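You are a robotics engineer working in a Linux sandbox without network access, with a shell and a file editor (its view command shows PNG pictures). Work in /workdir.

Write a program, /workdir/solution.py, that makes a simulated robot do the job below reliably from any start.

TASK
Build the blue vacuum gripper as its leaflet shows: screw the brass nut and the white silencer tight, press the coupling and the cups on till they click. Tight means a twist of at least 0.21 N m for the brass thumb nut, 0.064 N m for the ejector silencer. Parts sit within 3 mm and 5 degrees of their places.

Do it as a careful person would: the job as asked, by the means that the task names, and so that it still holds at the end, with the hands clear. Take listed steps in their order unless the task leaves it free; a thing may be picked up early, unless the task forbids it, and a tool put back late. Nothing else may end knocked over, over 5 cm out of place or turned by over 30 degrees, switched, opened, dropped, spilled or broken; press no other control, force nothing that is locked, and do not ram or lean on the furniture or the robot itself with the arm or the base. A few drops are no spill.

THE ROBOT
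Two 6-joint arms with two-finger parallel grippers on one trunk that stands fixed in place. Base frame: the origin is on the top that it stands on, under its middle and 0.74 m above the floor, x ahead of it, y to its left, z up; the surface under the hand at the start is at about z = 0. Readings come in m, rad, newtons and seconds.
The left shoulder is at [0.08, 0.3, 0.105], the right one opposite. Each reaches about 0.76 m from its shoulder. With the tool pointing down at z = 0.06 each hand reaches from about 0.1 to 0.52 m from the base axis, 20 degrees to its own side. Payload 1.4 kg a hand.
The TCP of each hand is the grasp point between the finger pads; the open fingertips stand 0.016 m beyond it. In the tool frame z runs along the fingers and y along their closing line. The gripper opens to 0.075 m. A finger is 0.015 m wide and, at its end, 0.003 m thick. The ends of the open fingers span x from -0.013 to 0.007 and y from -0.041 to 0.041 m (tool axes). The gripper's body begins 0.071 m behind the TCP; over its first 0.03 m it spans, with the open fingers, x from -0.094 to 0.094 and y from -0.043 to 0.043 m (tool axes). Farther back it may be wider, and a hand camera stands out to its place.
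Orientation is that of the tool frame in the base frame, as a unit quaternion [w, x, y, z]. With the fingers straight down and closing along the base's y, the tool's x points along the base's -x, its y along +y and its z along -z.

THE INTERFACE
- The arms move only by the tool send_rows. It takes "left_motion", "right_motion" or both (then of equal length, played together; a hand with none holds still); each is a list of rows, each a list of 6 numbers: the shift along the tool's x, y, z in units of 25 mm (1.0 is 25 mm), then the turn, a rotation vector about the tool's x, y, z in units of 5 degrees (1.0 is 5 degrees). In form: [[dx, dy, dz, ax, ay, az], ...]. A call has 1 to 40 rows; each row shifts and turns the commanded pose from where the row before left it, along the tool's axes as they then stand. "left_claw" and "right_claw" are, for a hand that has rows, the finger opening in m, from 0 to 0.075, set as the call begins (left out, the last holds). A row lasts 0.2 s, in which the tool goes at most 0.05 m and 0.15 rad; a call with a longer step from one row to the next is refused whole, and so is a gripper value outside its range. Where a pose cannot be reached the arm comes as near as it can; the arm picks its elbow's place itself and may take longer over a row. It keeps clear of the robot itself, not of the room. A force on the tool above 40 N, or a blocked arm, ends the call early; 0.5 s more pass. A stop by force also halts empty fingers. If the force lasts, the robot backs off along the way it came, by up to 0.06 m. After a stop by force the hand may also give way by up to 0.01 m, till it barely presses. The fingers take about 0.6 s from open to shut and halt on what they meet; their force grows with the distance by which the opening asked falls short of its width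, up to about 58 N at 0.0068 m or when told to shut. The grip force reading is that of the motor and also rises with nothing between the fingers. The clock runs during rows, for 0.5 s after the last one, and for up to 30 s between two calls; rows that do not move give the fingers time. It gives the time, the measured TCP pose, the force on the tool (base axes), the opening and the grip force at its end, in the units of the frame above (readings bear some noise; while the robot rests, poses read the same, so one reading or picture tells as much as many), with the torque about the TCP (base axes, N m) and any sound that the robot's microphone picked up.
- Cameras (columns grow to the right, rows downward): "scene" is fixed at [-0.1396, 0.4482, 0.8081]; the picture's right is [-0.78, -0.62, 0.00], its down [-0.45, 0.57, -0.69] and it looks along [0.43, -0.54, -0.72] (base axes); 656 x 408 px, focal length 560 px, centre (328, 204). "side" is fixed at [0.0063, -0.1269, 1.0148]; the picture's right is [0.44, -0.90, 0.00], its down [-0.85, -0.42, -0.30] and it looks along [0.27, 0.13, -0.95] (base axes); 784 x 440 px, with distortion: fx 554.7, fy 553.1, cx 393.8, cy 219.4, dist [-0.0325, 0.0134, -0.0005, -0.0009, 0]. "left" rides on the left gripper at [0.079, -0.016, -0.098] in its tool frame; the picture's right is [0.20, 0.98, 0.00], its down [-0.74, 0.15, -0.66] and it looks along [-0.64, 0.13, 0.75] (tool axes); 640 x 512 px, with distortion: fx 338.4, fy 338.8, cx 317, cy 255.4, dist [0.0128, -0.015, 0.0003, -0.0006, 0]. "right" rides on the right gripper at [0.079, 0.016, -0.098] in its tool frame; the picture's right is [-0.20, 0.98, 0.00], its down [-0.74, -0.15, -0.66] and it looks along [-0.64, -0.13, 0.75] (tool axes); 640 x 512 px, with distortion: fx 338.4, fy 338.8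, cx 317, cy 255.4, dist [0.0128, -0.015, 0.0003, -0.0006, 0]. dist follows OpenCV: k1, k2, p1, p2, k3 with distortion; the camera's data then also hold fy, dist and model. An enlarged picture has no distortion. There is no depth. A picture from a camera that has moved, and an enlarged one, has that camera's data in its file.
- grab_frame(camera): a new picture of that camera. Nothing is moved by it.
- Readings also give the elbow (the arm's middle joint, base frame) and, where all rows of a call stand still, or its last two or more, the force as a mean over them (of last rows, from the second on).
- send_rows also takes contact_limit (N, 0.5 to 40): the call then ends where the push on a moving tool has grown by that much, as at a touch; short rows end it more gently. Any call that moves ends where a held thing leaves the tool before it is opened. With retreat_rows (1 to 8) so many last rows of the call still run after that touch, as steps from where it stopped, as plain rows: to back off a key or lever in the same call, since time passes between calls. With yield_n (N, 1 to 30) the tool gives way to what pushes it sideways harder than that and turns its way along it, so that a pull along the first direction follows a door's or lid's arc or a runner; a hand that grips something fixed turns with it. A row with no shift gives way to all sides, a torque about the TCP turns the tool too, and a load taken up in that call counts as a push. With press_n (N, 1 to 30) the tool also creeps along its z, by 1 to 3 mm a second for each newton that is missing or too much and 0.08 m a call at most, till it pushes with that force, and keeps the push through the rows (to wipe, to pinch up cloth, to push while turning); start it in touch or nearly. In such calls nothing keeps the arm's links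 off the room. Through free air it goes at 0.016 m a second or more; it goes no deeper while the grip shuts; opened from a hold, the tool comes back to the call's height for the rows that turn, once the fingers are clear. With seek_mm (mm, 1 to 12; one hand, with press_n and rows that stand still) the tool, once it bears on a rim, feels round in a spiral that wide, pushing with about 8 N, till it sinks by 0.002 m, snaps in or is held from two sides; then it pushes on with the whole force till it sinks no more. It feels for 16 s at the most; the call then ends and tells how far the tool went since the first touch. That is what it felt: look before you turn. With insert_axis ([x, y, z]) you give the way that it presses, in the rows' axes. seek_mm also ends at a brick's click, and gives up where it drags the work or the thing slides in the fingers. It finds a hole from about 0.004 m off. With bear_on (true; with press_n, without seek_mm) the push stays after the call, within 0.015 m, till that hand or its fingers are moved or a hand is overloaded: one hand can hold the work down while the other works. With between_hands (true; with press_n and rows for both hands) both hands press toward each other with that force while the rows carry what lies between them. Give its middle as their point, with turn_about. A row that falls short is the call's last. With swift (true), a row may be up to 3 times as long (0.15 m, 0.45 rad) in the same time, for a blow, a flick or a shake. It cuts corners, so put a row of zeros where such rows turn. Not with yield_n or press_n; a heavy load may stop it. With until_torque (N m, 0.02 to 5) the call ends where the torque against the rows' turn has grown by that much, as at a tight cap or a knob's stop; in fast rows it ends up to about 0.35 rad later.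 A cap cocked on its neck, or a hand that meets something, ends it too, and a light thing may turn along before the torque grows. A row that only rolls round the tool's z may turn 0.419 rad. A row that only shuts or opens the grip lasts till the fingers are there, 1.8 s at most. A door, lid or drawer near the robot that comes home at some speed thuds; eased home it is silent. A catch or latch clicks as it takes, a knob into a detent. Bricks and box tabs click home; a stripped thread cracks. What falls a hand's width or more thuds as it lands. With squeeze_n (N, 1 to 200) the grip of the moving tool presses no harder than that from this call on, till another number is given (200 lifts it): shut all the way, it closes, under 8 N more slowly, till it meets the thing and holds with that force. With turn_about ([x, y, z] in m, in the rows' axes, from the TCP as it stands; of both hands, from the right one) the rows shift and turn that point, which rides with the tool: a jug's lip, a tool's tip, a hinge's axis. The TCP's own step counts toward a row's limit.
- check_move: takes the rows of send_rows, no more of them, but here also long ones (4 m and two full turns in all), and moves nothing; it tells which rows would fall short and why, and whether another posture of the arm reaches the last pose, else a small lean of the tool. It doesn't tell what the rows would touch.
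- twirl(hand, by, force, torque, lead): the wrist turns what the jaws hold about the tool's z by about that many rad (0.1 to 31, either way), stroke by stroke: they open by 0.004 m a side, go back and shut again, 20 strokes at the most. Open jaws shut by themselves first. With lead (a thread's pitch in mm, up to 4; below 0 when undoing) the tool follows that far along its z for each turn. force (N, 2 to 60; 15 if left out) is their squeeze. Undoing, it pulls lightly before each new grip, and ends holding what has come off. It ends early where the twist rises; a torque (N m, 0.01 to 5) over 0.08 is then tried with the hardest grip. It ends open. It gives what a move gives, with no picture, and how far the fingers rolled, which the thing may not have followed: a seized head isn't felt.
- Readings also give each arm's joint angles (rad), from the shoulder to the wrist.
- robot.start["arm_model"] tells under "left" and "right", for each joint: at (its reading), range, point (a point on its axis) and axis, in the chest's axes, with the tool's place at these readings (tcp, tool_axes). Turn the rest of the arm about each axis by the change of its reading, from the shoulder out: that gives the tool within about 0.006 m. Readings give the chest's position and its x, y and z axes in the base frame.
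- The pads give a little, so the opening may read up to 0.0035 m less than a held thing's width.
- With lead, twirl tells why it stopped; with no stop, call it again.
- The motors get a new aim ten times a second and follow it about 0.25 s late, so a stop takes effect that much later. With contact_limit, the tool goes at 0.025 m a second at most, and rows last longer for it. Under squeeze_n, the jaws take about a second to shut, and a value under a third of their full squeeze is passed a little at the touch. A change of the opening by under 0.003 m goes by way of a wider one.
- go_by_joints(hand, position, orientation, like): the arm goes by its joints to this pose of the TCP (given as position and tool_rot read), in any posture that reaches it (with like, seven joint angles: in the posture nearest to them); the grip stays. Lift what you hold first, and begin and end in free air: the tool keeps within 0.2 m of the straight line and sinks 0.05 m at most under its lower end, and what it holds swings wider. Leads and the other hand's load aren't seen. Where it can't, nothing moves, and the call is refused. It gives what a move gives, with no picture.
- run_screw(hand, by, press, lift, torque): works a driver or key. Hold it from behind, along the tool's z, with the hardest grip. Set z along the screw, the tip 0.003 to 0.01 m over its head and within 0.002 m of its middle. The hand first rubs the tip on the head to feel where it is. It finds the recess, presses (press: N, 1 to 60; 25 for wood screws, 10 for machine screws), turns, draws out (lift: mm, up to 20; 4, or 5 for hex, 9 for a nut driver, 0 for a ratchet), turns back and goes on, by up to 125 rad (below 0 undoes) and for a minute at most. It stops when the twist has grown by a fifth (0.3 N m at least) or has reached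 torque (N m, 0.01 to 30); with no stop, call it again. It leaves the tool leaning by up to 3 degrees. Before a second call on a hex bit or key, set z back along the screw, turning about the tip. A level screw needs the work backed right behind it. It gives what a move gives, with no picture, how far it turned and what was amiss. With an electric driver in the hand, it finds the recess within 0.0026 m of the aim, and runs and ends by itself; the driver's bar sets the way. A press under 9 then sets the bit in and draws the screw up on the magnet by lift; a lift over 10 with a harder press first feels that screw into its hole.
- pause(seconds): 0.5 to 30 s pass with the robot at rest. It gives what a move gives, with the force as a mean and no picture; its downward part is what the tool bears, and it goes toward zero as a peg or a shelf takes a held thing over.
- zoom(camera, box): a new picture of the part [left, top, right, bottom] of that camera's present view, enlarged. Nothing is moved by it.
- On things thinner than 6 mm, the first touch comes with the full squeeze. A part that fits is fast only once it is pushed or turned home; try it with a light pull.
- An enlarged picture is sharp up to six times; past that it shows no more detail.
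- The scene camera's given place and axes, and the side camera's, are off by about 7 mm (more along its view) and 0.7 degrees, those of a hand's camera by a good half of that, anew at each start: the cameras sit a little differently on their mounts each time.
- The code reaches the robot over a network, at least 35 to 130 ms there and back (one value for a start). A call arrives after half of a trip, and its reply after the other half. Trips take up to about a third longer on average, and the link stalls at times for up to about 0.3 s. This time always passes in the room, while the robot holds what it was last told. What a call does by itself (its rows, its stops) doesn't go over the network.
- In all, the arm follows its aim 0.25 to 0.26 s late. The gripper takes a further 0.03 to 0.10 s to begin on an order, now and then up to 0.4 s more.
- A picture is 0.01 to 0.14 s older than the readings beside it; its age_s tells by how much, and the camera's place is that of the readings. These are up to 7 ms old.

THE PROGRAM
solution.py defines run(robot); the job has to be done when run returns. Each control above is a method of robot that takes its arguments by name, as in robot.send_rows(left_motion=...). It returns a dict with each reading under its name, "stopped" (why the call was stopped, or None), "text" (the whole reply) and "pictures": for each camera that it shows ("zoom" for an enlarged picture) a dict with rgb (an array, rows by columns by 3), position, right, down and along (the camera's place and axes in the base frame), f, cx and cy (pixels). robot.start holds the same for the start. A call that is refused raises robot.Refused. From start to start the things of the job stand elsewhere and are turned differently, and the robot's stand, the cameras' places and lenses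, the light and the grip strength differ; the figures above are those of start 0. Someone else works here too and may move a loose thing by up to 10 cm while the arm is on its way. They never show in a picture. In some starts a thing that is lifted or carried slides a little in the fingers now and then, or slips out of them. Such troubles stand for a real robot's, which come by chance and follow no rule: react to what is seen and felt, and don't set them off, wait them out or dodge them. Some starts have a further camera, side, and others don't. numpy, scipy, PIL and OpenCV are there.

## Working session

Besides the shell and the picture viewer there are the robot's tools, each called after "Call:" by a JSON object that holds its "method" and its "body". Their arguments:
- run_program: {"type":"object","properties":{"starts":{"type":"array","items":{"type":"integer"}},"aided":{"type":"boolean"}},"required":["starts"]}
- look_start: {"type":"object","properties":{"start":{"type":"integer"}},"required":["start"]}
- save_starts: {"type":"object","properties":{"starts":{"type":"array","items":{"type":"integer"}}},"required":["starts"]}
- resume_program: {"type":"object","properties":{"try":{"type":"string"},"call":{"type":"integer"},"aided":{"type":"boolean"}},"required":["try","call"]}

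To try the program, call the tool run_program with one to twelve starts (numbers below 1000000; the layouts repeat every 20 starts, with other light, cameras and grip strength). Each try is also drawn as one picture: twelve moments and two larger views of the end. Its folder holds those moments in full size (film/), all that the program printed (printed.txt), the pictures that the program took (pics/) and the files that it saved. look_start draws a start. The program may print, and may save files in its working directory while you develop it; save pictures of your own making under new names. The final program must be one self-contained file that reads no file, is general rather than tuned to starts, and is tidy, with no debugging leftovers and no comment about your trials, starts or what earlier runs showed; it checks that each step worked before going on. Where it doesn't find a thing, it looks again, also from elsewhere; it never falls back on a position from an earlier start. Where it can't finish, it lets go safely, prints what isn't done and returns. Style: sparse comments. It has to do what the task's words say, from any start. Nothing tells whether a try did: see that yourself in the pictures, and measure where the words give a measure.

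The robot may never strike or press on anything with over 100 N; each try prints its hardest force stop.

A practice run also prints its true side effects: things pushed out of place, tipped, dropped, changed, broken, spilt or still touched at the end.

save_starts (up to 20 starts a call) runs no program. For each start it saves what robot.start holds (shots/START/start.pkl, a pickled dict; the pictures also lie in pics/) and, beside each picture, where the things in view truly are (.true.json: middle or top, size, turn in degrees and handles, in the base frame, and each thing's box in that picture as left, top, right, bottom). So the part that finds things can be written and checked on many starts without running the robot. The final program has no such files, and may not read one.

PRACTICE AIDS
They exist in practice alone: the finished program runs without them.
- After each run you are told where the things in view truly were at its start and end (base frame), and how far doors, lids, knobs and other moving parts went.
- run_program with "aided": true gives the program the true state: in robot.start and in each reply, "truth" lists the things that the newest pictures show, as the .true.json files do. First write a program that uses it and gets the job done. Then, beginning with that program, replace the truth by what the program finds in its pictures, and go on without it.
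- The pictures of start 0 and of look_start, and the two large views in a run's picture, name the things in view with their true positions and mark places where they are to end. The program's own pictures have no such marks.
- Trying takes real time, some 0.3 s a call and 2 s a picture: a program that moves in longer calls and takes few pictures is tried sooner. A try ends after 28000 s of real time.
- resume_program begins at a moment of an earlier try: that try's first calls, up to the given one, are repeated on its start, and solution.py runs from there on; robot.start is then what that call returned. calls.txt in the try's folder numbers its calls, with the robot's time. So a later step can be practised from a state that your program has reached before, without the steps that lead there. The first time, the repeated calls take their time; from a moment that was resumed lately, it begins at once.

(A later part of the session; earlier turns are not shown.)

```bash
cd /workdir && cat dev/p3_arm.py
```

```text
# ---------------------------------------------------------------- arms

JOINTS = [0, 1, 3, 4, 5, 6]
FRICTION = np.array([4, 10, 8, 7, 7, 6]) * 1e-3  # how far each motor trails its aim, rad
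STIFFNESS = np.array([80, 80, 80, 10, 10, 10.0])  # N m for each rad that a motor is off its aim
PLAY = np.array([1.7, 0.7, 0.3, 0.6, 1.2, 0.5]) * 1e-3  # how far each link trails its motor, rad
SAG = np.array([0, 13.3, -8.1, 103, 90, 0]) * 1e-3  # rad for each kg m that a joint bears
MASSES = np.triu(np.tile([1.0, 0.6, 0.4, 0.9], (6, 1)), -1)
# What is unknown at each start: joint offsets, the arm's footing, the camera's seat.
SPREAD = np.r_[0.012, 0.015, 0.015, 0.05, 0.03, 0.06, [1.5 * MM] * 3, 6e-3, 6e-3, 3e-3, [4 * MM] * 3, [5e-3] * 3]
STILL = [0.0] * 6
WIDEST = 0.075
PAD = np.array([0.7, 0, 9]) * MM  # the middle of the pads' ends, in the tool frame


def finger_section(h):
    """The corners (x, y from the pad, z) of a finger at h mm from its tip."""
    thick = np.interp(h, [0, 28, 51, 87], [2.8, 7.7, 17.4, 28])
    return np.array([(x, y, 16.4 - h) for x in (7, -5.6 - 0.86 * h) for y in (0, thick)]) * MM


FINGER = [Block(np.r_[finger_section(a), finger_section(b)]) for a, b in ((0, 28), (28, 87))]
FINGER_OUTLINE = np.array([(7.0, 17.4, -35), (6.8, 7.7, -11.5), (6.6, 2.8, 16.6), (6.2, 0, 15.6), (-5.4, 0, 15.4),
                           (-28.7, 0.56, -12)]) * MM
FINGER_POINTS = np.vstack([np.linspace(section[k], section[k + 2], 3 + h // 9) for k in (0, 1)
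                           for h in (0, 4, 8, 13, 18, 24, 30, 37, 45, 54, 64, 75, 87) for section in [finger_section(h)]])
PALM = box((-92, 10), (-47, 47), (-101, -70))
FOOT = Lathe([(42, 0), (42, 60), (58, 60), (58, 150)])
FOOT_PLATE = box((-38, 38), (-104, 104), (0, 3))
# The robot keeps its hands, as it reads them, out of these.
FOOT_GUARD = Balls(np.r_[np.linspace((0, -67, 44.5), (0, 67, 44.5), 11), [(0, 0, 95), (0, 0, 113)]] * MM,
                   np.r_[[44.5] * 11, 65, 65] * MM)
POLE_GUARD = Thing('guard', Balls(np.array([45 * UP]) * MM, np.array([60]) * MM), frame())


def read_pose(reply, side):
    w, x, y, z = reply[side + '_tool_rot']
    return frame(reply[side + '_position'], Rotation.from_quat([x, y, z, w]).as_matrix())


def both_fingers(points, opening):
    return [(points + SIDEWAYS * opening / 2) * [1, side, 1] for side in (1, -1)]


def reachable(q):
    return np.isfinite(q).all(-1)


class Arm:
    """One arm. Joint angles are as read; poses are true ones, by way of the calibration."""

    def __init__(self, robot, side):
        self.robot, self.side = robot, side
        self.inward = 1 if side == 'right' else -1
        model, chest = robot.start['arm_model'][side], np.array(robot.start['chest position'])
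        self.rest, self.limits = np.array(model['at'])[JOINTS], np.array(model['range'])[JOINTS]
        self.points, self.axes = np.array(model['point'])[JOINTS] + chest, unit(np.array(model['axis'])[JOINTS])
        self.rest_tool = frame(model['tcp'] + chest, squared(model['tool_axes']))
        self.spans = np.diff(np.r_[self.points, [self.rest_tool[:3, 3]]], axis=0)[..., None]
        self.lens = View(robot.start['pictures'][side])
        self.given_mount = inverse(read_pose(robot.start, side)) @ self.lens.pose
        self.camera_middle = np.array([86, 16 * self.inward, -106]) * MM
        self.errors, self.seat, self.seat_weight = np.zeros(18), np.zeros(6), np.zeros((6, 6))
        self.seated, self.sightings = False, []
        self.drag = np.zeros(6)  # which way friction holds each joint back, -1 to 1
        self.heard = ''
        self.read(robot.start)
        self.aim = self.motor
        self.held = None  # a Thing, in the tool frame

    # -- geometry

    def chain(self, q):
        """The tool's pose, and each joint's point and axis."""
        turns = rot(self.axes * (q - self.rest)[..., None])
        for k in range(1, 6):
            turns[..., k, :, :] = turns[..., k - 1, :, :] @ turns[..., k, :, :]
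        spans = (turns @ self.spans)[..., 0]
        ends = self.points[0] + np.cumsum(spans, -2)
        tool = frame(ends[..., 5, :], turns[..., 5, :, :] @ self.rest_tool[:3, :3])
        return tool, ends - spans, (turns @ self.axes[..., None])[..., 0]

    def invert(self, pose, q=None):
        """The angles for a pose; NaN where there are none."""
        if q is None:
            wrist = apply(pose, [-0.044, 0, -0.17]) - self.points[0]
            bearing = np.arctan2(wrist[..., 1], wrist[..., 0])
            roll = (bearing - np.arctan2(pose[..., 1, 1], pose[..., 0, 1]) + 1.5 * np.pi) % (2 * np.pi) - np.pi
            q = np.stack(np.broadcast_arrays(bearing * self.inward, 0.2, 1.6, 1.2, np.pi / 2, roll * self.inward), -1)
        for _ in range(16):
            tool, points, axes = self.chain(q)
            miss = difference(pose, tool)
            found = np.abs(miss).max(-1) < 2e-5
            if found.all():
                break
            slope = np.concatenate([cross(axes, tool[..., None, :3, 3] - points), axes], -1)
            step = np.linalg.solve(slope @ slope.swapaxes(-1, -2) + 1e-7 * np.eye(6), slope @ miss[..., None])[..., 0]
            q = q + step / np.maximum(1, 2 * np.abs(step).max(-1, keepdims=True))
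        return np.where(found[..., None], q, np.nan)

    def bend(self, q, errors):
        tool, points, axes = self.chain(q)
        weights = np.concatenate([points[..., 2:5, :], apply(tool, [0, 0, -0.11])[..., None, :]], -2)
        levers = ((weights[..., None, :, :] - points[..., None, :]) * cross(axes, UP)[..., None, :]).sum(-1)
        return errors[..., :6] + SAG * (levers * MASSES).sum(-1)

    def footing(self, errors):
        """Where the arm stands, given that its tool starts about where it is read."""
        bent = self.chain(self.rest + self.bend(self.rest, errors))[0]
        return nudged(frame(self.rest_tool[:3, 3] + 1.8 * MM * UP), errors[..., 6:12]) @ frame(-bent[..., :3, 3])

    def tool(self, q=None, errors=None):
        q, errors = self.q if q is None else q, self.errors if errors is None else errors
        return self.footing(errors) @ self.chain(q + self.bend(q, errors))[0]

    def camera(self, q=None, errors=None):
        return self.tool(q, errors) @ nudged(self.given_mount, (self.errors if errors is None else errors)[..., 12:])

    def joints_for(self, pose, seed=None, margin=0.03):
        """The angles that put the tool there; NaN where it is out of reach."""
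        true = self.invert(inverse(self.footing(self.errors)) @ pose, seed)
        q = true - self.bend(true - self.bend(true, self.errors), self.errors)
        within = (q > self.limits[:, 0] + margin) & (q < self.limits[:, 1] - margin)
        return np.where(within.all(-1, keepdims=True), q, np.nan)

    def limbs(self, q):
        """Balls that cover the camera, the wrist, the forearm and the upper arm."""
        footing = self.footing(self.errors)
        tool, points, axes = self.chain(q + self.bend(q, self.errors))
        near = np.array([(60, 10 * self.inward, -105), (30, 0, -105), (-44, 0, -110), (-44, 0, -150)]) * MM
        near = np.r_[[self.camera_middle], near]
        motor = points[..., 4:5, :] - axes[..., 4:5, :] * self.inward * np.array([[-0.04], [0.01], [0.048]])
        share = np.linspace(0, 1, 6)[:, None]
        rods = [points[..., k:k + 1, :] * (1 - share) + points[..., k - 1:k, :] * share for k in (3, 2)]
        radii = np.r_[20, 13, 15, 40, 36, 40, 42, 40, 45, [38] * 4, 55, 55, [42] * 4, 48] * MM
        return apply(footing, np.concatenate([apply(tool, near), motor, *rods], -2)), radii

    def gaps(self, q, things, opening, load=None):
        """The least gap between the arm, with its load, and the things or the robot's feet."""
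        points = np.vstack([PALM.corners] + both_fingers(FINGER_POINTS, opening))
        guards = [POLE_GUARD] + [Thing('guard', FOOT_GUARD, frame(self.points[0] * [1, side, 0])) for side in (1, -1)]
        margins = np.r_[19, [-2] * 8, [2.5] * (len(points) - 8)] * MM
        guarded = clearance(apply(self.chain(q)[0], np.r_[[self.camera_middle], points]), margins, guards, -1)
        if load is not None:
            points = np.r_[points, apply(load.pose, load.shape.corners[::1 + len(load.shape.corners) // 60])]
            points = np.r_[points, apply(load.pose, load.shape.edges(UP)[::3, :3])]
        hand, (limbs, radii) = apply(self.tool(q), points), self.limbs(q)
        floor = np.r_[np.zeros(16), np.full(len(points) - 8, -4 * MM)]  # fingers and load may skim the mat
        own = clearance(np.concatenate([limbs[..., :8, :], hand], -2), np.r_[radii[:8], np.zeros(len(points))],
                        things + self.foot(), floor)
        return np.min([own, guarded, clearance(limbs[..., 8:-2, :], radii[8:-2], things)], axis=0)

    def foot(self):
        return [Thing('arm', shape, frame(self.points[0] * [1, 1, 0])) for shape in (FOOT, FOOT_PLATE)]

    def fingers(self, tool=None):
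        return [Thing('finger', Block(points), self.tool() if tool is None else tool) for block in FINGER
                for points in both_fingers(block.corners, self.width)]

    def bulk(self, q=None):
        """The whole arm, as things that are in the way or in the picture; the camera comes last."""
        q = self.q if q is None else q
        tool, (limbs, radii) = self.tool(q), self.limbs(q)
        balls = [Thing('arm', Balls(limbs[some], radii[some]), frame()) for some in (slice(3, None), slice(3))]
        return self.fingers(tool) + [Thing('arm', PALM, tool)] + self.foot() + balls

    # -- calibration

    def calibrate(self, body, free=False):
        """Finds the errors that best explain the sightings of the body; with free, the body's pose too."""
        q, seen, weights = (np.array(column) for column in zip(*self.sightings))
        spread = np.r_[SPREAD, np.array([0.05, 0.05, 1 * MM, 0.01, 0.01, 0.1]) if free else np.full(6, 1e-6)]
        x = np.r_[self.errors, np.zeros(6)]
        for _ in range(4):
            tries = x + np.r_[[np.zeros(24)], np.eye(24) * 1e-6][:, None]
            miss = difference(self.camera(q, tries[..., :18]) @ seen, nudged(body, tries[..., 18:]))
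            miss = (weights @ miss[..., None])[..., 0]
            miss = (miss / np.sqrt(1 + (miss[0] ** 2).sum(-1, keepdims=True) / 20)).reshape(25, -1)
            slope = (miss[1:] - miss[0]) / 1e-6
            curve, pull = slope @ slope.T + np.diag(1 / spread ** 2), slope @ miss[0] + x / spread ** 2
            curve[12:18, 12:18] += self.seat_weight
            pull[12:18] += self.seat_weight @ (x[12:18] - self.seat)
            x = x - np.linalg.solve(curve, pull)
        self.errors = x[:18]
        return nudged(body, x[18:])

    def find_seat(self):
        """Finds how the camera sits on the hand, from the outline of the open fingers."""
        view = self.look(apply(self.tool(), [0, 0, -0.005]), 0.1)
        view.pose = self.given_mount
        edges = [line_edge(a, b, 1.2 * MM)[1:-1] if norm(a - b) > 4 * MM else line_edge(a, b, 0.4 * MM)[1:-1]
                 for corners in both_fingers(FINGER_OUTLINE, self.width) for a, b in zip(corners, corners[1:])]
        jaws = Block(np.eye(4)[:, :3] * MM + 0.2 * UP, np.vstack(edges))
        pivot = frame(self.given_mount[:3, 3])
        jaws.lines[:, :3] -= pivot[:3, 3]
        fits = []
        for nearer in np.array([0, 5, -5, 10, -10, 15, -15]) * MM:
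            guess = Thing('fingers', jaws, shifted(pivot, unit(pivot[:3, 3]) * nearer))
            fit = fit_pose([view], [guess], (), 16 * MM, (5 * MM, 5e-3), 4 * MM)
            fits.append(fit_pose([view], [guess.at(fit.pose)], (), 0, (5 * MM, 5e-3), 0.8 * MM))
            if fits[-1].support > 0.75:
                break
        fit = max(fits, key=lambda fit: fit.support)
        show(view, 'seat', [Thing('fingers', jaws, fit.pose)], text=f'{fit.support:.2f}')  #D
        if fit.support < 0.6:
            return False
        self.seat = difference(pivot @ inverse(fit.pose) @ self.given_mount, self.given_mount)
        self.seat_weight = np.linalg.inv(np.linalg.inv(fit.information + np.diag(1 / SPREAD[12:] ** 2))
                                         + np.diag([0.15 * MM] * 3 + [1e-4] * 3) ** 2)
        self.errors[12:] = self.seat
        note('seat', self.side, self.seat * 1e3, fit.support)  #D
        return True

    # -- moving

    def read(self, reply):
        self.reply = reply
        angles = np.array(reply[self.side + '_joint angles'])[JOINTS]
        refined = self.invert(read_pose(reply, self.side), angles)
        self.motor = refined if reachable(refined) else angles
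        self.width = reply[self.side + '_grip_width']
        self.force = np.array(reply.get(self.side + '_mean force', reply[self.side + '_contact_force']))
        self.moment = np.array(reply[self.side + '_moment'])
        self.heard += str(reply.get('heard', ''))

    @property
    def q(self):
        return self.motor - self.drag * PLAY

    def rows(self, aims, swift):
        rows, last = [], self.chain(self.aim)[0]
        for goal in self.chain(np.array(aims))[0]:
            step = difference(goal, last)
            count = int(1 + max(norm(step[:3]) / 0.045, norm(step[3:]) / (0.4 if swift else 0.145)))
            for _ in range(count):
                rows.append(np.r_[step[:3] @ last[:3, :3] / 0.025, step[3:] @ last[:3, :3] / (5 * DEG)] / count)
                last = nudged(last, step / count)
        return [row.tolist() for row in rows]

    def send(self, rows, opening=None, **options):
        if opening is not None:
            options[self.side + '_claw'] = float(np.clip(opening, 0, WIDEST))
        for k in range(0, len(rows), 40):
            try:
                self.read(self.robot.send_rows(**{self.side + '_motion': rows[k:k + 40]}, **options))
            except self.robot.Refused as refusal:
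                self.lost_aim()
                raise Trouble(f'a move was refused: {refusal}')
            if self.reply['stopped']:
                self.lost_aim()
                raise Trouble(f'the {self.side} arm was stopped: {self.reply["stopped"]}')

    def lost_aim(self):
        self.aim, self.drag = self.motor, np.zeros(6)

    def drive(self, aims, drag, opening=None, wait=0, touching=False, **options):
        """Sends the motors through these aims. In free air, where they come to rest tells where the command is."""
        self.send(self.rows(aims, options.get('swift')) + [STILL] * wait, opening, **options)
        self.aim, self.drag = aims[-1], drag
        if 'out of reach' in self.reply['text'] and norm((self.tool(self.aim) - self.tool())[:3, 3]) > 12 * MM:
            self.lost_aim()
            raise Trouble(f'the {self.side} arm fell short of its aim')
        if not touching:
            likely = self.motor + drag * FRICTION
            self.aim = likely + np.clip(0.4 * (self.aim - likely), -3e-3, 3e-3)

    def correct(self, shift):
        """Takes note that the command lies that far from where it was thought to be."""
        aim = self.invert(shifted(self.chain(self.aim)[0], shift), self.aim)
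        if reachable(aim):
            self.aim = aim

    def bearing(self, q):
        """How far each motor must be led to push down with one newton on what the fingers hold."""
        tool, points, axes = self.chain(q + self.bend(q, self.errors))
        point = apply(tool, PAD if self.held is None else self.held.middle)
        return -cross(axes, point[..., None, :] - points)[..., 2] / STIFFNESS

    def twist(self):
        """The twist against a clockwise turn, beyond friction: by the moment read, and by how far the wrist lags."""
        lag = self.drag[5] * (self.aim - self.motor)[5] - 1.7 * FRICTION[5]
        return (self.moment[2] - 0.03 + 0.9 * STIFFNESS[5] * lag) / 2

    def follow(self, path, opening=None, wait=0, push=0.0, **options):
        """Runs through joint angles, leading each joint by as much as its friction holds it back."""
        last, drag, aims = self.q, self.drag, []
        for q in path:
            drag = drag + (np.sign(q - last) - drag) * np.clip(np.abs(q - last) / 1.5e-3 - 0.3, 0, 1)
            aims.append(q + drag * (FRICTION + PLAY))
            last = q
        self.drive(aims + push * self.bearing(path), drag, opening, wait, **options)
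        note('  moved', len(path), difference(self.tool(), self.tool(last)) * 1e3, 'F', self.force, 'M', self.moment, 'w', self.width * 1e3, self.reply['stopped'], level=1)  #D

    def path(self, poses, near=True):
        q = self.joints_for(np.array(poses), self.q if near else None, margin=0.003)
        if not reachable(q).all():
            raise Trouble(f'the {self.side} arm cannot reach the place')
        return q

    def sweep(self, start, goal, step=0.036):
        """Joint angles evenly spaced from start to goal."""
        tools = self.chain(np.linspace(start, goal, 5))[0]
        ways = difference(tools[1:], tools[:-1])
        count = int(1 + 4 * max(norm(ways[:, :3]).max(), norm(ways[:, 3:]).max() * 0.277) / step)
        return np.linspace(start, goal, count + 1)[1:]

    def move(self, *corners, step=0.012, **options):
        """Goes straight from corner to corner."""
        poses = [self.tool()]
        for corner in corners:
            way = difference(corner, poses[-1])
            poses += steps(poses[-1], corner, int(1 + max(norm(way[:3]) / step, norm(way[3:]) / 0.13)))
        self.follow(self.path(poses[1:]), **options)

    def lift(self, rise, way=UP, **options):
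        """Goes up in a straight line, or as far of the way as the arm reaches."""
        q = self.joints_for(shifted(self.tool(), np.outer([1, 2, 3], way) * rise / 3), self.q, margin=0.003)
        if reachable(q[0]):
            self.follow(q[reachable(q)], **options)

    def ease(self, goals, tremor=(2.1, 0.5), push=0.0, touching=False):
        """Goes through poses near by, a row for each, with a fading tremor that keeps the joints from sticking.

        With push (N, for each row) it also bears straight down on what it holds."""
        aims = self.path(goals) + np.multiply.outer(push, self.bearing(self.q))
        swings = np.linspace(*tremor, len(aims) - 1) * (-1) ** np.arange(len(aims) - 1)
        aims[:-1] += np.outer(swings, FRICTION * [1, 1, -1, 1, 1, 1])
        self.drive(aims, np.zeros(6), touching=touching)
        note('  eased', difference(self.tool(), goals[-1]) * 1e3, 'F', self.force * 1.0, 'e', (aims[-1] - self.motor) * 1e3, self.reply['stopped'], level=1)  #D

    def settle(self, goal, within, tries=2):
        for _ in range(tries):
            miss = difference(self.tool(), goal)
            if norm(miss[:3] * [1, 1, 0.6]) > within or norm(miss[3:]) > 0.4 * DEG + 8 * within:
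                self.ease(steps(self.tool(), goal, 3) + [goal] * 6)

    def open(self, opening):
        self.held = None
        self.send([STILL] * 2, opening, squeeze_n=200)
        note('  open', opening, 'w', self.width * 1e3, 'F', self.force, level=1)  #D

    def shut(self, force):
        for _ in range(3):
            self.send([STILL] * 3, 0, squeeze_n=force)
            note('  shut', force, 'w', self.width * 1e3, self.reply[self.side + '_finger_force'], 'F', self.force, level=1)  #D
            if self.reply[self.side + '_finger_force'] > 0.7 * min(force, 40):
                break

    def look(self, around=None, size=0.0):
        """The hand camera's whole picture, or the part of it that spans that size around a point."""
        if around is None:
            picture = self.robot.grab_frame(camera=self.side)['pictures'][self.side]
        else:
            self.lens.pose = self.camera()
            half = np.clip(size * self.lens.scale(around) / 2, 43, 250) * np.array([1.25, 1])
            middle = np.clip(self.lens.pixel(around), half, self.lens.size - half)
            window = np.r_[middle - half, middle + half].tolist()
            picture = self.robot.zoom(camera=self.side, box=window)['pictures']['zoom']
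        view = View(picture)
        motor = self.invert(view.pose @ inverse(self.given_mount), self.motor)
        if reachable(motor):
            self.motor = motor
        view.pose, view.q = self.camera(), self.q
        return view
```

```bash
cd /workdir && cat dev/p4_cell.py
```

```text
# ---------------------------------------------------------------- the bench

class Leaflet:
    """The card behind the body. It counts as standing at every place that the mat has not been seen at."""
    FOOTS, RIGHTS = grid(np.arange(148, 205, 4), np.arange(-343, -87, 5))
    WIDTH = 420

    def __init__(self):
        marks = [(7, y, -44) for y in np.linspace(10, self.WIDTH - 10, 20)]
        marks += [(x, y, -44) for x in (15, 50, 90) for step in (7, 15, 25) for y in (step, self.WIDTH - step)]
        self.marks = (np.array(marks) + np.c_[self.FOOTS, self.RIGHTS, 0 * self.FOOTS][:, None]) * MM
        self.against = np.zeros(len(self.marks))

    def thing(self):
        likely = self.against < self.against.min() + 3
        rights = self.RIGHTS[likely]
        return leaflet(self.FOOTS[likely].min() - 5, rights.min() - 5, rights.max() + self.WIDTH + 5)

    def observe(self, view, body, mat):
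        points = apply(body, self.marks)
        self.against += (view.lookup(mat, points) & (norm(points - view.eye) < 0.42)).sum(1)


class Bench:
    """What is known of the bench, and the ways of the arms over it."""

    def __init__(self, robot):
        self.arms = [Arm(robot, side) for side in ('right', 'left')]
        self.body = None
        self.fitted = []  # parts on the body, in its frame
        self.started = None  # a part that is on its mate, but not yet known to be home
        self.loose = []
        self.leaflet = Leaflet()
        self.places = self.doubt = None  # places on the mat, and how much each still needs a look
        self.outlooks, self.visited = {}, []

    def assembly(self):
        return placed(BODY + STAND + self.fitted + ([self.started] if self.started else []), self.body)

    def fixtures(self):
        if self.body is None:
            return [POLE, BACK]
        return [POLE, BACK] + self.assembly() + placed(NEIGHBOURS + [self.leaflet.thing()], self.body)

    def other(self, arm):
        return self.arms[arm is self.arms[0]]

    def obstacles(self, arm, but=None):
        """What is in this arm's way while the other one is parked."""
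        other = self.other(arm)
        return self.fixtures() + [thing for thing in self.loose if thing is not but] + other.bulk(self.parking(other))

    # -- moving about

    def parking(self, arm):
        return np.array([-0.2 if self.body is None else -0.9, -0.41, 1.86, 1.44, np.pi / 2, 0])

    def raised(self, arm, q):
        """Joint angles over q, with the hand leaning outward as far as the wrist needs it."""
        tool = arm.tool(q)
        outward = cross(unit((tool[:3, 3] - arm.points[0]) * [1, 1, 0]), UP)
        rise, tilt = grid([0.02, 0.045, 0.075, 0.11], np.array([0, 5, 10, 16, 24, 34]) * DEG)
        options = arm.joints_for(nudged(tool, np.c_[np.outer(rise, UP), np.outer(tilt, outward)]), q)
        return [row[reachable(row)][0] for row in options.reshape(4, -1, 6) if reachable(row).any()]

    def route(self, arm, goal, opening):
        """Corners of a short free way to the goal, if possible higher than any loose part can stand."""
        things = self.fixtures() + self.loose + self.other(arm).bulk()
        ends = np.array([arm.q, goal])
        room, places = arm.gaps(ends, things, opening, arm.held), arm.tool(ends)[:, :3, 3]
        slack, known = room - 0.2 * np.abs(room) - 1 * MM, {}

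        def free(a, b, margin):
            key = a.tobytes() + b.tobytes()
            if key not in known:
                path = arm.sweep(a, b, 0.012)
                far = norm(arm.tool(path)[:, None, :3, 3] - places)
                known[key] = arm.gaps(path, things, opening, arm.held), (slack + 0.2 * far).min(1)
            gaps, need = known[key]
            return (gaps > np.minimum(need, margin)).all()

        def length(way):
            corners = arm.tool(np.array(way))[:, :3, 3]
            return len(way) + norm(np.diff(corners, axis=0)).sum() + 0.3 * (corners[1:-1, 2] < 0.07).sum()

        starts, goals = ([q] + self.raised(arm, q) for q in ends)
        folded = [np.r_[q[0], self.parking(arm)[1:5], q[5]] for q in ends]
        ways = [[ends[0], a, b, goal] for a in starts for b in goals]
        ways += [[ends[0], a, *middle, b, goal] for a in starts for b in goals
                 for middle in (folded[:1], folded[1:], [np.mean(folded, axis=0)], folded)]
        ways.sort(key=length)
        for margin in np.array([12, 7, 3]) * MM:
            for way in ways:
                legs = [(a, b) for a, b in zip(way, way[1:]) if (a != b).any()]
                if all(free(a, b, margin) for a, b in sorted(legs, key=lambda leg: norm(leg[0] - leg[1]))):
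                    return [b for _, b in legs]
        raise Trouble(f'no free way for the {arm.side} arm')

    def go(self, arm, goal, opening=None):
        if not reachable(goal):
            raise Trouble(f'the {arm.side} arm cannot reach the place')
        way = self.route(arm, goal, max(arm.width, opening or 0))
        note('travel', arm.side, len(way), arm.tool(goal)[:3, 3], level=1)  #D
        for corner in way:
            arm.follow(arm.sweep(arm.q, corner, 0.025 if arm.held else 0.036), opening, wait=1)

    def park(self, arm):
        if np.abs(self.parking(arm) - arm.q).max() > 0.1:
            self.go(arm, self.parking(arm))

    def travel(self, arm, goal, opening=None):
        self.park(self.other(arm))
        self.go(arm, goal, opening)

    # -- finding the body

    def sight_body(self, arm, view, others, wide=False):
        """Fits the body in a hand camera's picture and adds that to the arm's sightings."""
        things = placed(BODY, self.body)
        others = others + arm.fingers() + placed(self.fitted, self.body)
        fit = fit_pose([view], things, others, 5 * MM, (5 * MM, 1.5 * DEG), 2.5 * MM)
        if wide and fit.support < 0.75:
            fit = max(fit, search_pose(view, things, others), key=lambda fit: fit.support)
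        fit = fit_pose([view], placed(BODY, fit.pose), others, 0, (5 * MM, 2 * DEG), 1 * MM)
        show(view, 'body', placed(BODY, fit.pose), others, f'{fit.support:.2f} {fit.count}')  #D
        note('body', arm.side, round(fit.support, 2), fit.count, difference(fit.pose, self.body) * 1e3)  #D
        least = 60 if wide else 20 if fit.support > 0.8 else 40
        if fit.support < 0.55 or fit.count < least or not wide and lean(fit.pose) > 1.4 * DEG:
            return None
        spread = 2 * np.linalg.inv(fit.information + np.eye(6)) + np.diag([0.4 * MM] * 3 + [2e-3] * 3) ** 2
        arm.sightings.append((view.q, inverse(view.pose) @ fit.pose, np.linalg.cholesky(np.linalg.inv(spread)).T))
        return fit.pose

    def guess_body(self, view):
        """The pose of the biggest blue top that is about as long as the body."""
        _, labels = cv2.connectedComponents(view.colours()['blue'].astype(np.uint8))
        best, pose = 0, None
        for k in np.flatnonzero(np.bincount(labels.ravel())[1:] > 500) + 1:
            points = view.on_level(np.argwhere(labels == k)[:, ::-1], BODY_TOP - 3 * MM)[:, :2]
            middle, size, angle = cv2.minAreaRect(points.astype(np.float32))
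            if 0.16 < max(size) < 0.27 and 0.05 < min(size) < 0.13 and len(points) > best:
                yaw = (angle + 90 * (size[0] > size[1]) + 90) % 180 - 90
                best, pose = len(points), frame([*middle, BODY_TOP]) @ spun(yaw * DEG)
        return pose

    def find_body(self):
        arm = self.arms[0]
        for reach, bearing, yaw, tilt in ((0.17, 30, 40, 15), (0.17, 55, 65, 15), (0.2, 10, 15, 15), (0.24, 40, 40, 25),
                                          (0.2, 55, 40, 5), (0.2, 20, 60, 5), (0.28, 55, 70, 25)):
            place = arm.points[0] * [1, 1, 0] + rot(UP * bearing * DEG) @ [reach, 0, 0.17]
            self.go(arm, arm.joints_for(hand_pose(place, yaw * DEG, tilt * DEG)))
            view = arm.look()
            show(view, 'find')  #D
            arm.seated = arm.seated or arm.find_seat()
            self.body = self.guess_body(view)
            if self.body is not None:
                seen = self.sight_body(arm, arm.look(self.body[:3, 3], 0.22), [], wide=True)
                if seen is not None:
                    self.body = arm.calibrate(frame([*seen[:2, 3], BODY_TOP]), free=True)
                    return
            self.body = None
        raise Trouble('the blue body was not found')

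    def calibrate(self, arm):
        """Views the body from three postures that differ as much as they can."""
        q, cameras = self.viewpoints(arm)
        marks = apply(self.body, BODY[0].shape.corners[:4])
        worth = []
        for arm.lens.pose in cameras:
            pixels = arm.lens.pixel(marks)
            shown = arm.lens.shows(pixels, 25) & (pixels[:, 1] < 235) & (arm.lens.depth(marks) > 0.05)
            way = arm.lens.eye - self.body[:3, 3]
            worth.append(shown.mean() ** 2 * unit(way)[2] / max(norm(way), 0.2))
        worth = np.array(worth)
        for _ in range(8):
            if len(arm.sightings) >= 3 and arm.seated:
                break
            novelty = np.min([norm(q - seen[0]) for seen in arm.sightings] + [np.ones(len(q))], axis=0)
            best = np.argmax(worth * novelty)
            worth[norm(q - q[best]) < 0.2] = 0
            try:
                self.travel(arm, q[best])
            except Trouble:
                continue
            arm.seated = arm.seated or arm.find_seat()
            if self.sight_body(arm, arm.look(self.body[:3, 3], 0.2), [], wide=True) is not None:
                first = arm is self.arms[0]
                self.body = arm.calibrate(frame([*self.body[:2, 3], BODY_TOP]) if first else self.body, free=first)
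                self.observe(arm)
        note('calibrated', arm.side, arm.errors * 1e3, difference(self.body, frame()) * 1e3)  #D
        if len(arm.sightings) < 2 or not arm.seated:
            raise Trouble(f'the {arm.side} hand could not be calibrated on the body')

    # -- finding the parts

    def viewpoints(self, arm):
        """Free postures high over the mat, and where the camera is in each."""
        if arm not in self.outlooks:
            reach, bearing, yaw, tilt, height = grid([0.16, 0.24, 0.32, 0.4], np.arange(-45, 106, 15) * arm.inward,
                                                     np.arange(-90, 91, 30), [0, 0.3], [0.145, 0.2])
            places = arm.points[0] * [1, 1, 0] + (rot(np.outer(bearing * DEG, UP))[..., 0].T * reach).T
            q = arm.joints_for(hand_pose(places + np.outer(height, UP), (bearing + yaw) * DEG, tilt), margin=0.06)
            q = q[reachable(q)]
            self.outlooks[arm] = q[arm.gaps(q, self.obstacles(arm), WIDEST) > 25 * MM]
        return self.outlooks[arm], arm.camera(self.outlooks[arm])

    def room(self, points, things):
        """How far each place on the mat is from the fixtures and those things."""
        things = things + self.fixtures() + [arm.foot()[0] for arm in self.arms]
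        return clearance(points[:, None] + np.outer([0, 0.02], UP), np.zeros(1), things, -1, 0.1)

    def lay_out_mat(self):
        x, y = grid(np.arange(-0.36, 0.25, 0.02), np.arange(TAPES[0] - 0.01, TAPES[1] + 0.02, 0.02))
        points = apply(self.body, np.c_[x, y, np.full(len(x), 0.012 - BODY_TOP)])
        far = x > 0.14
        keep = ((self.room(points, []) > 0) | far) & (points[:, 0] > -0.02)
        self.places, self.doubt = points[keep], np.where(far, 0.3, 1)[keep]

    def masks(self, arm, view, colours):
        """Which pixels nothing known stands in front of, and which of them show the mat."""
        own = arm.bulk()[:-1] + ([arm.held.at(arm.tool() @ arm.held.pose)] if arm.held else [])
        free = ~view.cover(own + self.other(arm).bulk() + [POLE] + self.assembly(), 5)
        self.leaflet.observe(view, self.body, colours['mat'] & free)
        points = view.on_level(np.moveaxis(np.indices(view.size[::-1])[::-1], 0, -1), 0)
        ahead, across, _ = np.moveaxis(apply(inverse(self.body), points), -1, 0)
        ground = free & ~view.cover(self.fixtures(), 5) & (norm(points - view.eye) < 0.6) & (points[..., 0] > -0.06)
        ground &= (across > TAPES[0] - 0.08) & (across < TAPES[1] + 0.08) & (ahead < 0.32)
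        for tape in TAPES:
            near = colours['brass'] & ground & (np.abs(across - tape) < 0.02)
            if near.any() and np.ptp(points[near][:, 0]) > 0.07:
                colours['brass'] &= np.abs(across - np.median(across[near])) > 7.5 * MM
        return free, ground

    def observe(self, arm):
        """Updates the loose parts from a whole picture."""
        view = arm.look()
        colours = view.colours()
        free, ground = self.masks(arm, view, colours)
        others = arm.fingers() + self.assembly()

        def confirmed(thing, support=0.65, count=30):
            """Whether the thing's edges are where they should be; a flat thing is moved onto them."""
            flat = thing.name in FLAT
            spread = (5 * MM, 5 * MM, 1 * MM, 0.3 * DEG, 0.3 * DEG, 8 * DEG if flat or attitude(thing.pose) == 1 else 1e-4)
            fit = fit_pose([view], [thing], others, (8 if flat else 4) * MM, spread, (5 if flat else 1.5) * MM)
            if flat and fit.support > 0.65 and fit.count > 55:
                thing.pose = fit.pose
            return fit.support > support and fit.count > count

        for old in self.loose:
            if old.name in FLAT and view.lookup(free, old.middle) and confirmed(old):
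                free &= ~view.cover([old], 4)
        found = [thing for thing in spot(view, colours, free, ground)
                 if norm(thing.middle - view.eye) < 0.5 and (not attitude(thing.pose) or confirmed(thing, 0.25, 36))]
        for old in list(self.loose):
            twin = next((new for new in found if norm(new.middle - old.middle) < 22 * MM), None)
            if twin is None:
                inner = (apply(old.pose, old.shape.corners) + 3 * old.middle) / 4
                if view.lookup(colours['mat'] & free, inner).mean() > 0.7 and not confirmed(old):
                    self.loose.remove(old)
            elif twin.name == old.name:
                if twin.score > old.score * (0.6 if norm(twin.middle - old.middle) > 12 * MM else 1):
                    old.pose, old.score = twin.pose, twin.score
                found.remove(twin)
            elif twin.score > old.score and not confirmed(old):
                self.loose.remove(old)
            else:
                found.remove(twin)
        for thing in found:
            flats = [old for old in self.loose if old.name in FLAT]
            if self.room(np.array([[*thing.middle[:2], 0.008]]), flats)[0] > 2 * MM:
                thing.score *= 1.3 if confirmed(thing) else 1
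                self.loose.append(thing)
        self.doubt[view.lookup(ground, self.places, 8) & view.lookup(free, self.places + 0.02 * UP, 8)
                   & (norm(self.places - view.eye) < 0.45)] = 0
        show(view, 'observe', self.loose, free=ground)  #D
        note('observe', arm.side, round(self.doubt.sum()), [f'{t.name[:3]}{lean(t.pose) / DEG:.0f}' for t in self.loose])  #D

    def in_view(self, arm):
        """The places on the mat that the arm's lens should show past the fingers and the body."""
        pixels, way = arm.lens.pixel(self.places), arm.lens.eye - self.places
        beside = (pixels[:, 1] < 185) | (pixels[:, 1] < 330) & (np.abs(pixels[:, 0] - 320 + 45 * arm.inward) > 210)
        over = apply(inverse(self.body), self.places + way * 0.025 / way[:, 2:])
        return arm.lens.shows(pixels, 25) & beside & (norm(way) < 0.42) & (BODY[0].shape.gap(over) > 0.012)

    def survey(self, enough, least):
        """Looks over the doubtful places until enough() holds or no view is worth that much."""
        for _ in range(16):
            if enough():
                break
            options = []
            for arm in self.arms:
                for q, arm.lens.pose in zip(*self.viewpoints(arm)):
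                    shown = self.in_view(arm)
                    again = sum(arm is other and norm(q - seen) < 0.4 for other, seen in self.visited)
                    options.append((self.doubt @ shown / (1 + 0.1 * norm(q - arm.q) + 2 * again), arm, q, shown))
            worth, arm, q, shown = max(options, key=lambda option: option[0])
            if worth < least:
                break
            self.visited.append((arm, q))
            try:
                self.travel(arm, q, WIDEST)
            except Trouble:
                continue
            self.doubt[shown] *= 0.3
            self.observe(arm)
        return enough()

    def suspect(self, point, reach):
        """Calls for new looks around a point."""
        self.doubt = np.maximum(self.doubt, 3 / (1 + (norm(self.places - point) / reach) ** 4))

    def start(self):
        for arm in self.arms:
            arm.move(hand_pose(arm.tool()[:3, 3] * [0.65, 1, 0] + 0.14 * UP, 0.0), step=0.036, opening=WIDEST)
            self.park(arm)
        self.find_body()
        self.lay_out_mat()
        for arm in self.arms:
            self.calibrate(arm)
```

```bash
cd /workdir && sed -n 1,340p dev/p5_job.py
```

```text
# ---------------------------------------------------------------- the parts

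class Kind:
    """How a part is handled; lengths are given in mm, angles in degrees."""

    def __init__(self, seats, grip, width, entry, caught, tilt=32, topple=20, clicks=False, twist=0.0, rough=1,
                 wobble=0.5):
        self.seats = frame(np.array(seats) * MM)  # where its foot ends up on the body
        self.grip, self.width = grip * MM, width * MM  # the height on it where the pads close, and its width there
        self.opening = min(self.width + 14 * MM, WIDEST)
        self.entry = entry * MM  # how far over its seat it first meets its mate
        self.caught = caught * MM  # lower than this, it has found its way in
        self.tilt = tilt * DEG  # how far the hand may lean at the seat
        self.topple = topple * DEG  # how far it may lean when let go on the mat
        self.clicks, self.twist = clicks, twist
        self.rough = rough * MM  # how closely its edges can be fitted
        self.wobble = wobble * DEG  # how far it may lean toward a pad
        self.hold = frame(PAD) @ spun(np.pi, SIDEWAYS) @ frame(-UP * self.grip)  # in an upright hand


PART = {
    'stem': Kind([(x, y, -12) for x, y in SOCKETS], 30, 12, 12, 8.5, tilt=70, topple=5),
    'plate': Kind([(0, 0, 5)], 8.5, 56, 30, 15, topple=0),
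    'nut': Kind([(0, 0, 14)], 12, 29.4, 11, 10, tilt=4, twist=0.21, rough=2.5),
    'silencer': Kind([(0, -PORT_Y, 3)], 19, 17.2, 8, 6.2, tilt=4, twist=0.064),
    'coupling': Kind([(0, PORT_Y, 3)], 13, 17, 10, 8.9, clicks=True),
    'cup': Kind([(x, y, 27) for x, y in SOCKETS], 19, 26, 8, 5, clicks=True, wobble=3),
}
HOVER = 7 * MM
LEAD = 1.25 * MM / (2 * np.pi)
TILTS = np.array([0, 10, 20, -10, 30, -20, 37, -30, -37, -43, 43]) * DEG
ASKEW = [(frame(), 0)] + [(pose, 3) for sign in (1, -1)
                          for pose in (frame([sign * 3.5 * MM, 0, 0]), spun(sign * 10 * DEG, AHEAD))]
SPIRAL = [0.68 * np.sqrt(k) * np.array([np.cos(2.4 * k), np.sin(2.4 * k)]) for k in range(22)]
PECKS = [[(0, 0), (0, 0), (1.2, 0), (-1.2, 0)], SPIRAL[:8], SPIRAL[8:15], SPIRAL[15:]]  # mm, with a look between


def endwise(hold):
    return abs(hold[1, 2]) > 0.85


def span(name, hold):
    """How wide a part is between the pads."""
    return SHAPES[name].height if endwise(hold) else PART[name].width


def centred(name, hold):
    """The pose in the hand that the closing pads leave a part in."""
    middle = SHAPES[name].centre if endwise(hold) else UP * PART[name].grip
    if name == 'plate':
        turn = swing(hold[:3, 0], SIDEWAYS * np.sign(hold[1, 0])) @ hold[:3, :3]
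    else:
        axis, level = (SIDEWAYS * np.sign(hold[1, 2]), AHEAD) if endwise(hold) else (unit(hold[:3, 2] * [1, 0, 1]), SIDEWAYS)
        turn = np.c_[cross(level, axis), level, axis]
    return frame(apply(hold, middle) * [1, 0, 1], turn) @ frame(-middle)


def backward(tools):
    """The way back along the fingers that rises by one unit."""
    return tools[..., :3, 2] / tools[..., 2:3, 2]


def on_mat(name, poses, place):
    """The poses shifted so that the part touches the mat with its middle over the place."""
    middle, low = apply(poses, SHAPES[name].centre), apply(poses, SHAPES[name].corners)[..., 2].min(-1)
    return shifted(poses, (place - middle) * [1, 1, 0] - np.multiply.outer(low, UP))


@dataclass
class Plan:
    cost: float
    arm: Arm
    grasp: np.ndarray
    rise: float
    opening: float
    hold: np.ndarray
    release: np.ndarray = None  # where the part is let go on the mat, if it can't go straight to a seat
    rest: np.ndarray = None  # and how it then lies


class Planner(Bench):
    """Chooses arms, grips and ways of setting parts down."""

    def __init__(self, robot):
        super().__init__(robot)
        self.setbacks = 0
        self.barred = []  # plans whose grip the arm could not get to
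        self.dice = np.random.default_rng(0)

    def rate(self, arm, tools, rise, opening, but=None, way=UP, least=1.5 * MM):
        """The cost of working at each tool pose, coming from that far above; setbacks shuffle the costs."""
        cost = np.full(len(tools), np.inf)
        q = arm.joints_for(shifted(tools[:, None], np.array([[0], [0.5], [1]]) * rise * way[..., None, :]), margin=0.04)
        ok = np.flatnonzero(reachable(q).all(1))
        if len(ok):
            gap = arm.gaps(q[ok], self.obstacles(arm, but), opening).min(1)
            spare = np.minimum(q[ok] - arm.limits[:, 0], arm.limits[:, 1] - q[ok]).min((1, 2))
            cost[ok] = np.where(gap > least, 12 * MM / gap.clip(MM, 14 * MM) + 0.15 * q[ok, 0, 5] ** 2
                                + 0.1 / spare.clip(0.04, 0.2), np.inf)
        return cost + (np.pi - lean(tools)) / (20 * DEG) + self.dice.uniform(0, self.setbacks, len(tools))

    def grips(self, thing, height, yaws, opening, extra=0.0):
        """For each tilt, arm and row of yaws, the best way of taking a part; the plain grips come first."""
        point = apply(thing.pose, UP * height)
        ground = max(apply(thing.pose, thing.shape.corners)[:, 2].min(), 0)
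        for (askew, penalty), tilt in product(ASKEW, TILTS):
            tools = hand_pose(point, yaws, tilt) @ askew @ frame(-PAD)
            tips, shut = (apply(tools[0, 0], np.vstack(both_fingers(finger_section(0), width)))[:, 2].min()
                          for width in (opening, 0))
            higher = max(ground + 1.5 * MM - tips, 0)
            if shut + higher > point[2] - 2 * MM:
                continue
            tools, rise = shifted(tools, UP * higher), thing.top + 10 * MM - tips - higher
            for arm in self.arms:
                flat = np.concatenate(tools)
                costs = self.rate(arm, flat, rise, opening, thing, backward(flat)).reshape(yaws.shape)
                costs += 3 * max(norm(point - arm.points[0]) - 0.3, 0) + penalty + extra
                for plan in self.barred:
                    if plan.arm is arm:
                        costs[norm(difference(tools, plan.grasp) * np.repeat([15, 1], 3)) < 0.3] = np.inf
                for cost, tool in zip(costs.min(1), tools[range(len(tools)), costs.argmin(1)]):
                    if np.isfinite(cost):
                        yield Plan(cost, arm, tool, rise, opening, centred(thing.name, inverse(tool) @ thing.pose))

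    def grasps(self, thing):
        """The ways of taking a part. One that lies hemmed in is taken by its ends, or turned by the closing pads."""
        kind, length = PART[thing.name], thing.shape.height
        if thing.name == 'plate':
            return self.grips(thing, kind.grip, heading(thing.pose) + np.array([[-90], [90]]) * DEG, kind.opening)
        if attitude(thing.pose) != 1:
            return self.grips(thing, kind.grip, np.arange(-180, 180, 15)[None] * DEG, kind.opening)
        along, plans = np.arctan2(*thing.pose[1::-1, 2]) + np.array([[0], [np.pi]]), []
        for height, slants, opening, extra in ((kind.grip, [0], kind.opening, 0),
                                               (kind.grip, [-20, -10, 10, 20], kind.opening + 7 * MM, 1),
                                               (length / 2, [85, 90, 95], length + 14 * MM, 2),
                                               (kind.grip, [-44, -36, -28, 28, 36, 44], kind.opening + 20 * MM, 5)):
            plans += self.grips(thing, height, along + np.array(slants) * DEG, opening, extra)
            if any(plan.cost < 8 for plan in plans):
                break
        return plans

    def free_seats(self, name):
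        taken = [thing.pose for thing in self.fitted if thing.name == name]
        return [seat for seat in PART[name].seats if all(flat_distance(seat, pose) > 10 * MM for pose in taken)]

    def stroke(self, arm, name, hold):
        """The cost and the spins of the longest free clockwise turn of a part on its thread."""
        kind, spins = PART[name], -np.arange(0, 720, 8) * DEG
        tools = self.body @ kind.seats[0] @ spun(spins[:45]) @ inverse(hold)
        cost = np.tile(self.rate(arm, tools, kind.entry + HOVER, kind.opening), 2)
        options = [(cost[k:k + count].mean() + 40 / count, spins[k:k + count])
                   for k in range(45) for count in range(9, 27, 2)]
        return min(options, key=lambda option: option[0])

    def placing(self, arm, name, hold, seats=None):
        """The cost of fitting a part that is held so, and its pose on the body for that."""
        kind = PART[name]
        if np.pi - lean(hold) > kind.tilt:
            return np.inf, None
        if kind.twist:
            cost, spins = self.stroke(arm, name, hold)
            return cost, kind.seats[0] @ spun(spins[0])
        spins = spun(np.arange(0, 360, 180 if name == 'plate' else 15) * DEG)
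        seats = np.concatenate([seat @ spins for seat in seats or self.free_seats(name)])
        cost = self.rate(arm, self.body @ seats @ inverse(hold), kind.entry + HOVER, kind.width + 8 * MM)
        return cost.min(), seats[cost.argmin()]

    def direct(self, thing):
        """The best plan that takes a part straight to a seat, or None."""
        best = None
        for plan in self.grasps(thing):
            if best is not None and best.cost < 3.5 + (np.pi - lean(plan.grasp)) / (10 * DEG):
                break
            plan.cost += self.placing(plan.arm, thing.name, plan.hold)[0]
            if plan.cost < (np.inf if best is None else best.cost):
                best = plan
        return best

    def spots(self, thing, near):
        """Free places on the mat for a part, well apart, the nearest first."""
        need, chosen = thing.shape.reach + 20 * MM, []
        free = self.room(self.places, [other for other in self.loose if other is not thing]) > need
        places = self.places[free]
        unsure = (norm(places[:, None] - self.places) < need) @ self.doubt.clip(0, 1)
        for place in places[np.argsort(norm(places - near) + 0.05 * unsure)]:
            if all(norm(place - other) > 0.055 for other in chosen):
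                chosen.append(place)
        return chosen[:14]

    def landings(self, thing, plan, place, wanted):
        """The ways of setting a part down at a place in one of the wanted attitudes, the cheapest first."""
        kind = PART[thing.name]
        leans = np.unique(lean(RESTS[thing.name]).round(3))
        rests, slack, yaws = grid(np.unique(np.r_[leans, -leans]), np.unique(np.linspace(-1, 1, 5) * kind.topple),
                                  np.arange(0, 360, 15) * DEG)
        release, rest = (on_mat(thing.name, spun(yaws) @ spun(a, SIDEWAYS), place) for a in (rests + slack, rests))
        tools = release @ inverse(plan.hold)
        ok = np.flatnonzero(np.isin(attitude(rest), wanted) & (lean(tools) > 125 * DEG))
        if not len(ok):
            return []
        cost = self.rate(plan.arm, tools[ok], 15 * MM, span(thing.name, plan.hold) + 9 * MM, thing)
        cost += np.abs(slack[ok]) / (5 * DEG)
        return [replace(plan, cost=plan.cost + cost[k], release=release[ok[k]], rest=rest[ok[k]])
                for k in np.argsort(cost) if np.isfinite(cost[k])]

    def relays(self, thing, wanted):
        """For each free spot, the ways of moving a part there, the cheapest first."""
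        plans = list(self.grasps(thing))
        if wanted == attitude(thing.pose):
            plans = sorted(plans, key=lambda plan: plan.cost)[:3]
        for place in self.spots(thing, self.body[:3, 3] - [0.11, 0, 0]) if plans else []:
            yield sorted((way for plan in plans for way in self.landings(thing, plan, place, wanted)),
                         key=lambda way: way.cost)

    def righting(self, thing):
        """A plan that brings a fallen part a quarter turn nearer to upright, or None."""
        if attitude(thing.pose):
            return next((ways[0] for ways in self.relays(thing, attitude(thing.pose) - 1) if ways), None)

    def shifting(self, thing):
        """A plan that moves a part to where more can be done with it, or None."""
        index, tries = self.loose.index(thing), 0
        try:
            for ways in self.relays(thing, attitude(thing.pose)):
                for way in ways[:24:4] if attitude(thing.pose) == 1 else ways[:1]:
                    moved = self.loose[index] = thing.at(way.rest)
                    if self.direct(moved) or self.righting(moved):
                        return way
                    self.loose[index], tries = thing, tries + 1
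                if tries > 16:
                    return None
        finally:
            self.loose[index] = thing

    def choose(self, name):
        """The next part of that kind to take, and the plan for it."""
        things = [thing for thing in self.loose if thing.name == name]
        things.sort(key=lambda thing: (attitude(thing.pose), flat_distance(thing.pose, self.body)))
        for method in (self.direct, self.righting, self.shifting):
            for thing in things:
                plan = method(thing)
                if plan is not None:
                    note('PLAN', name, method.__name__, thing.middle, plan.arm.side, round(plan.cost, 1), 'tilt', round(180 - lean(plan.grasp) / DEG), None if plan.rest is None else plan.rest[:3, 3])  #D
                    return thing, plan
        for thing in things:
            self.loose.remove(thing)
            self.suspect(thing.middle, 0.04)
        raise Trouble(f'no hand can take the {name}')


# ---------------------------------------------------------------- the job

class Job(Planner):

    # -- taking a part

    def refine(self, arm, thing):
        """Fits a resting part in an enlarged picture; false if it isn't there."""
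        view = arm.look(thing.middle, 2 * thing.shape.reach + 0.025)
        others = arm.fingers() + [other for other in self.fixtures() + self.loose if other is not thing]
        round_, rough = thing.name != 'plate' and attitude(thing.pose) != 1, PART[thing.name].rough
        spread = (5 * MM, 5 * MM, 2 * MM, 0.7 * DEG, 0.7 * DEG, 1e-4 if round_ else 8 * DEG)
        centre, fits = frame(thing.shape.centre), []
        for turn in (0, np.pi) if thing.name != 'plate' else (0,):
            guess = thing.at(thing.pose @ centre @ spun(turn, SIDEWAYS) @ inverse(centre))
            fit = fit_pose([view], [guess], others, 7 * MM, spread, max(rough, (1.5 if round_ else 3) * MM))
            fits.append(fit_pose([view], [thing.at(fit.pose)], others, 0, spread, rough))
        fit = fits[-1] if fits[-1].support > fits[0].support + 0.1 else fits[0]
        show(view, 'part', [thing.at(fit.pose)], others, f'{fit.support:.2f}')  #D
        note('part', thing.name, [round(f.support, 2) for f in fits], fit.count, fit.pose[:3, 3], difference(fit.pose, thing.pose) * 1e3)  #D
        if fit.support > 0.5:
            thing.pose, thing.score = fit.pose, 4.0
        return fit.support > 0.5

    def pick(self, thing, plan):
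        arm, before = plan.arm, thing.pose
        self.barred.append(plan)
        self.travel(arm, arm.joints_for(shifted(plan.grasp, backward(plan.grasp) * plan.rise)), plan.opening)
        self.barred.pop()
        found = self.refine(arm, thing)
        thing.score = 4.0 * found
        self.observe(arm)
        if not found and not (thing in self.loose and thing.score and self.refine(arm, thing)):
            self.loose = [other for other in self.loose if other is not thing]
            self.suspect(thing.middle, 0.1)
            raise Trouble(f'the {thing.name} is not where it was seen')
        grasp, way = thing.pose @ inverse(before) @ plan.grasp, backward(plan.grasp)
        if norm(difference(grasp, plan.grasp)[3:]) > 15 * DEG or not np.isfinite(
                self.rate(arm, grasp[None], plan.rise, plan.opening, thing, way, least=0)[0]):
            raise Trouble(f'the {thing.name} needs another grip')
        self.barred.append(plan)
        arm.settle(shifted(grasp, way * plan.rise), 3 * MM, 1)
        arm.move(shifted(grasp, way * 2 * MM))
        arm.settle(grasp, 1.5 * MM)
        self.barred.pop()
        note('in tool', difference(inverse(arm.tool()) @ thing.pose, inverse(grasp) @ thing.pose) * 1e3)  #D
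        arm.shut(28)
        arm.held = thing.at(centred(thing.name, inverse(arm.tool()) @ thing.pose))
        self.loose = [other for other in self.loose if other is not thing]
        if not self.holds(arm):
            arm.open(plan.opening)
            self.suspect(thing.middle, 0.06)
            arm.lift(plan.rise, way)
            raise Trouble(f'the fingers missed the {thing.name}')
        arm.lift(0.02, way)
        self.see_held(arm, arm.look(apply(arm.tool(), arm.held.middle), 2 * thing.shape.reach + 0.02))

    def holds(self, arm):
        return arm.held is not None and -8 * MM < arm.width - span(arm.held.name, arm.held.pose) < 2.5 * MM

    def see_held(self, arm, view):
        """Fits the held part in a picture, in the tool frame; it may have slid or turned between the pads."""
        if not self.holds(arm):
            raise Trouble(f'the {arm.held.name} slipped out')
        world, view.pose = view.pose, inverse(arm.tool()) @ view.pose
        kind, fingers = PART[arm.held.name], arm.fingers(frame())
        rough = max(kind.rough, 1.2 * MM)
        spread = (1.5 * MM, 0.15 * MM + kind.wobble * kind.grip, 1.5 * MM, kind.wobble, 3 * DEG, kind.wobble)
        fits = [fit_pose([view], [arm.held], fingers, 0, spread, rough)]
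        if fits[0].support < 0.55:
            step = 0.8 * MM * view.scale(arm.held.middle)
            signal = cv2.GaussianBlur(view.signal, (0, 0), 0.6 * step)
            slides = zip(*grid(np.arange(-4, 5, 2) * MM, np.arange(-4, 11, 2) * MM, np.arange(-24, 25, 8) * DEG))
            guesses = [arm.held.at(frame(PAD + [x, 0, z]) @ spun(turn, SIDEWAYS) @ frame(-PAD) @ arm.held.pose)
                       for x, z, turn in slides]
            for guess in sorted(guesses, key=lambda guess: -edge_worth(view, signal, guess, fingers, step))[:4]:
                guess = guess.at(fit_pose([view], [guess], fingers, 0, spread, 2.5 * MM).pose)
                fits.append(fit_pose([view], [guess], fingers, 0, spread, rough))
        fit = max(fits, key=lambda fit: fit.support + 0.1 * (fit is fits[0]))
        show(view, 'held', [arm.held.at(fit.pose)], fingers, f'{fit.support:.2f}')  #D
        note('held', arm.held.name, [round(f.support, 2) for f in fits], fit.count, fit.pose[:3, 3], difference(fit.pose, arm.held.pose) * 1e3, 'axis', fit.pose[:2, 2] * 1e3)  #D
        view.pose = world
        if fit.support > 0.4:
            arm.held = arm.held.at(fit.pose)

    # -- setting a part down

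    def release(self, arm, rise=0.03):
```

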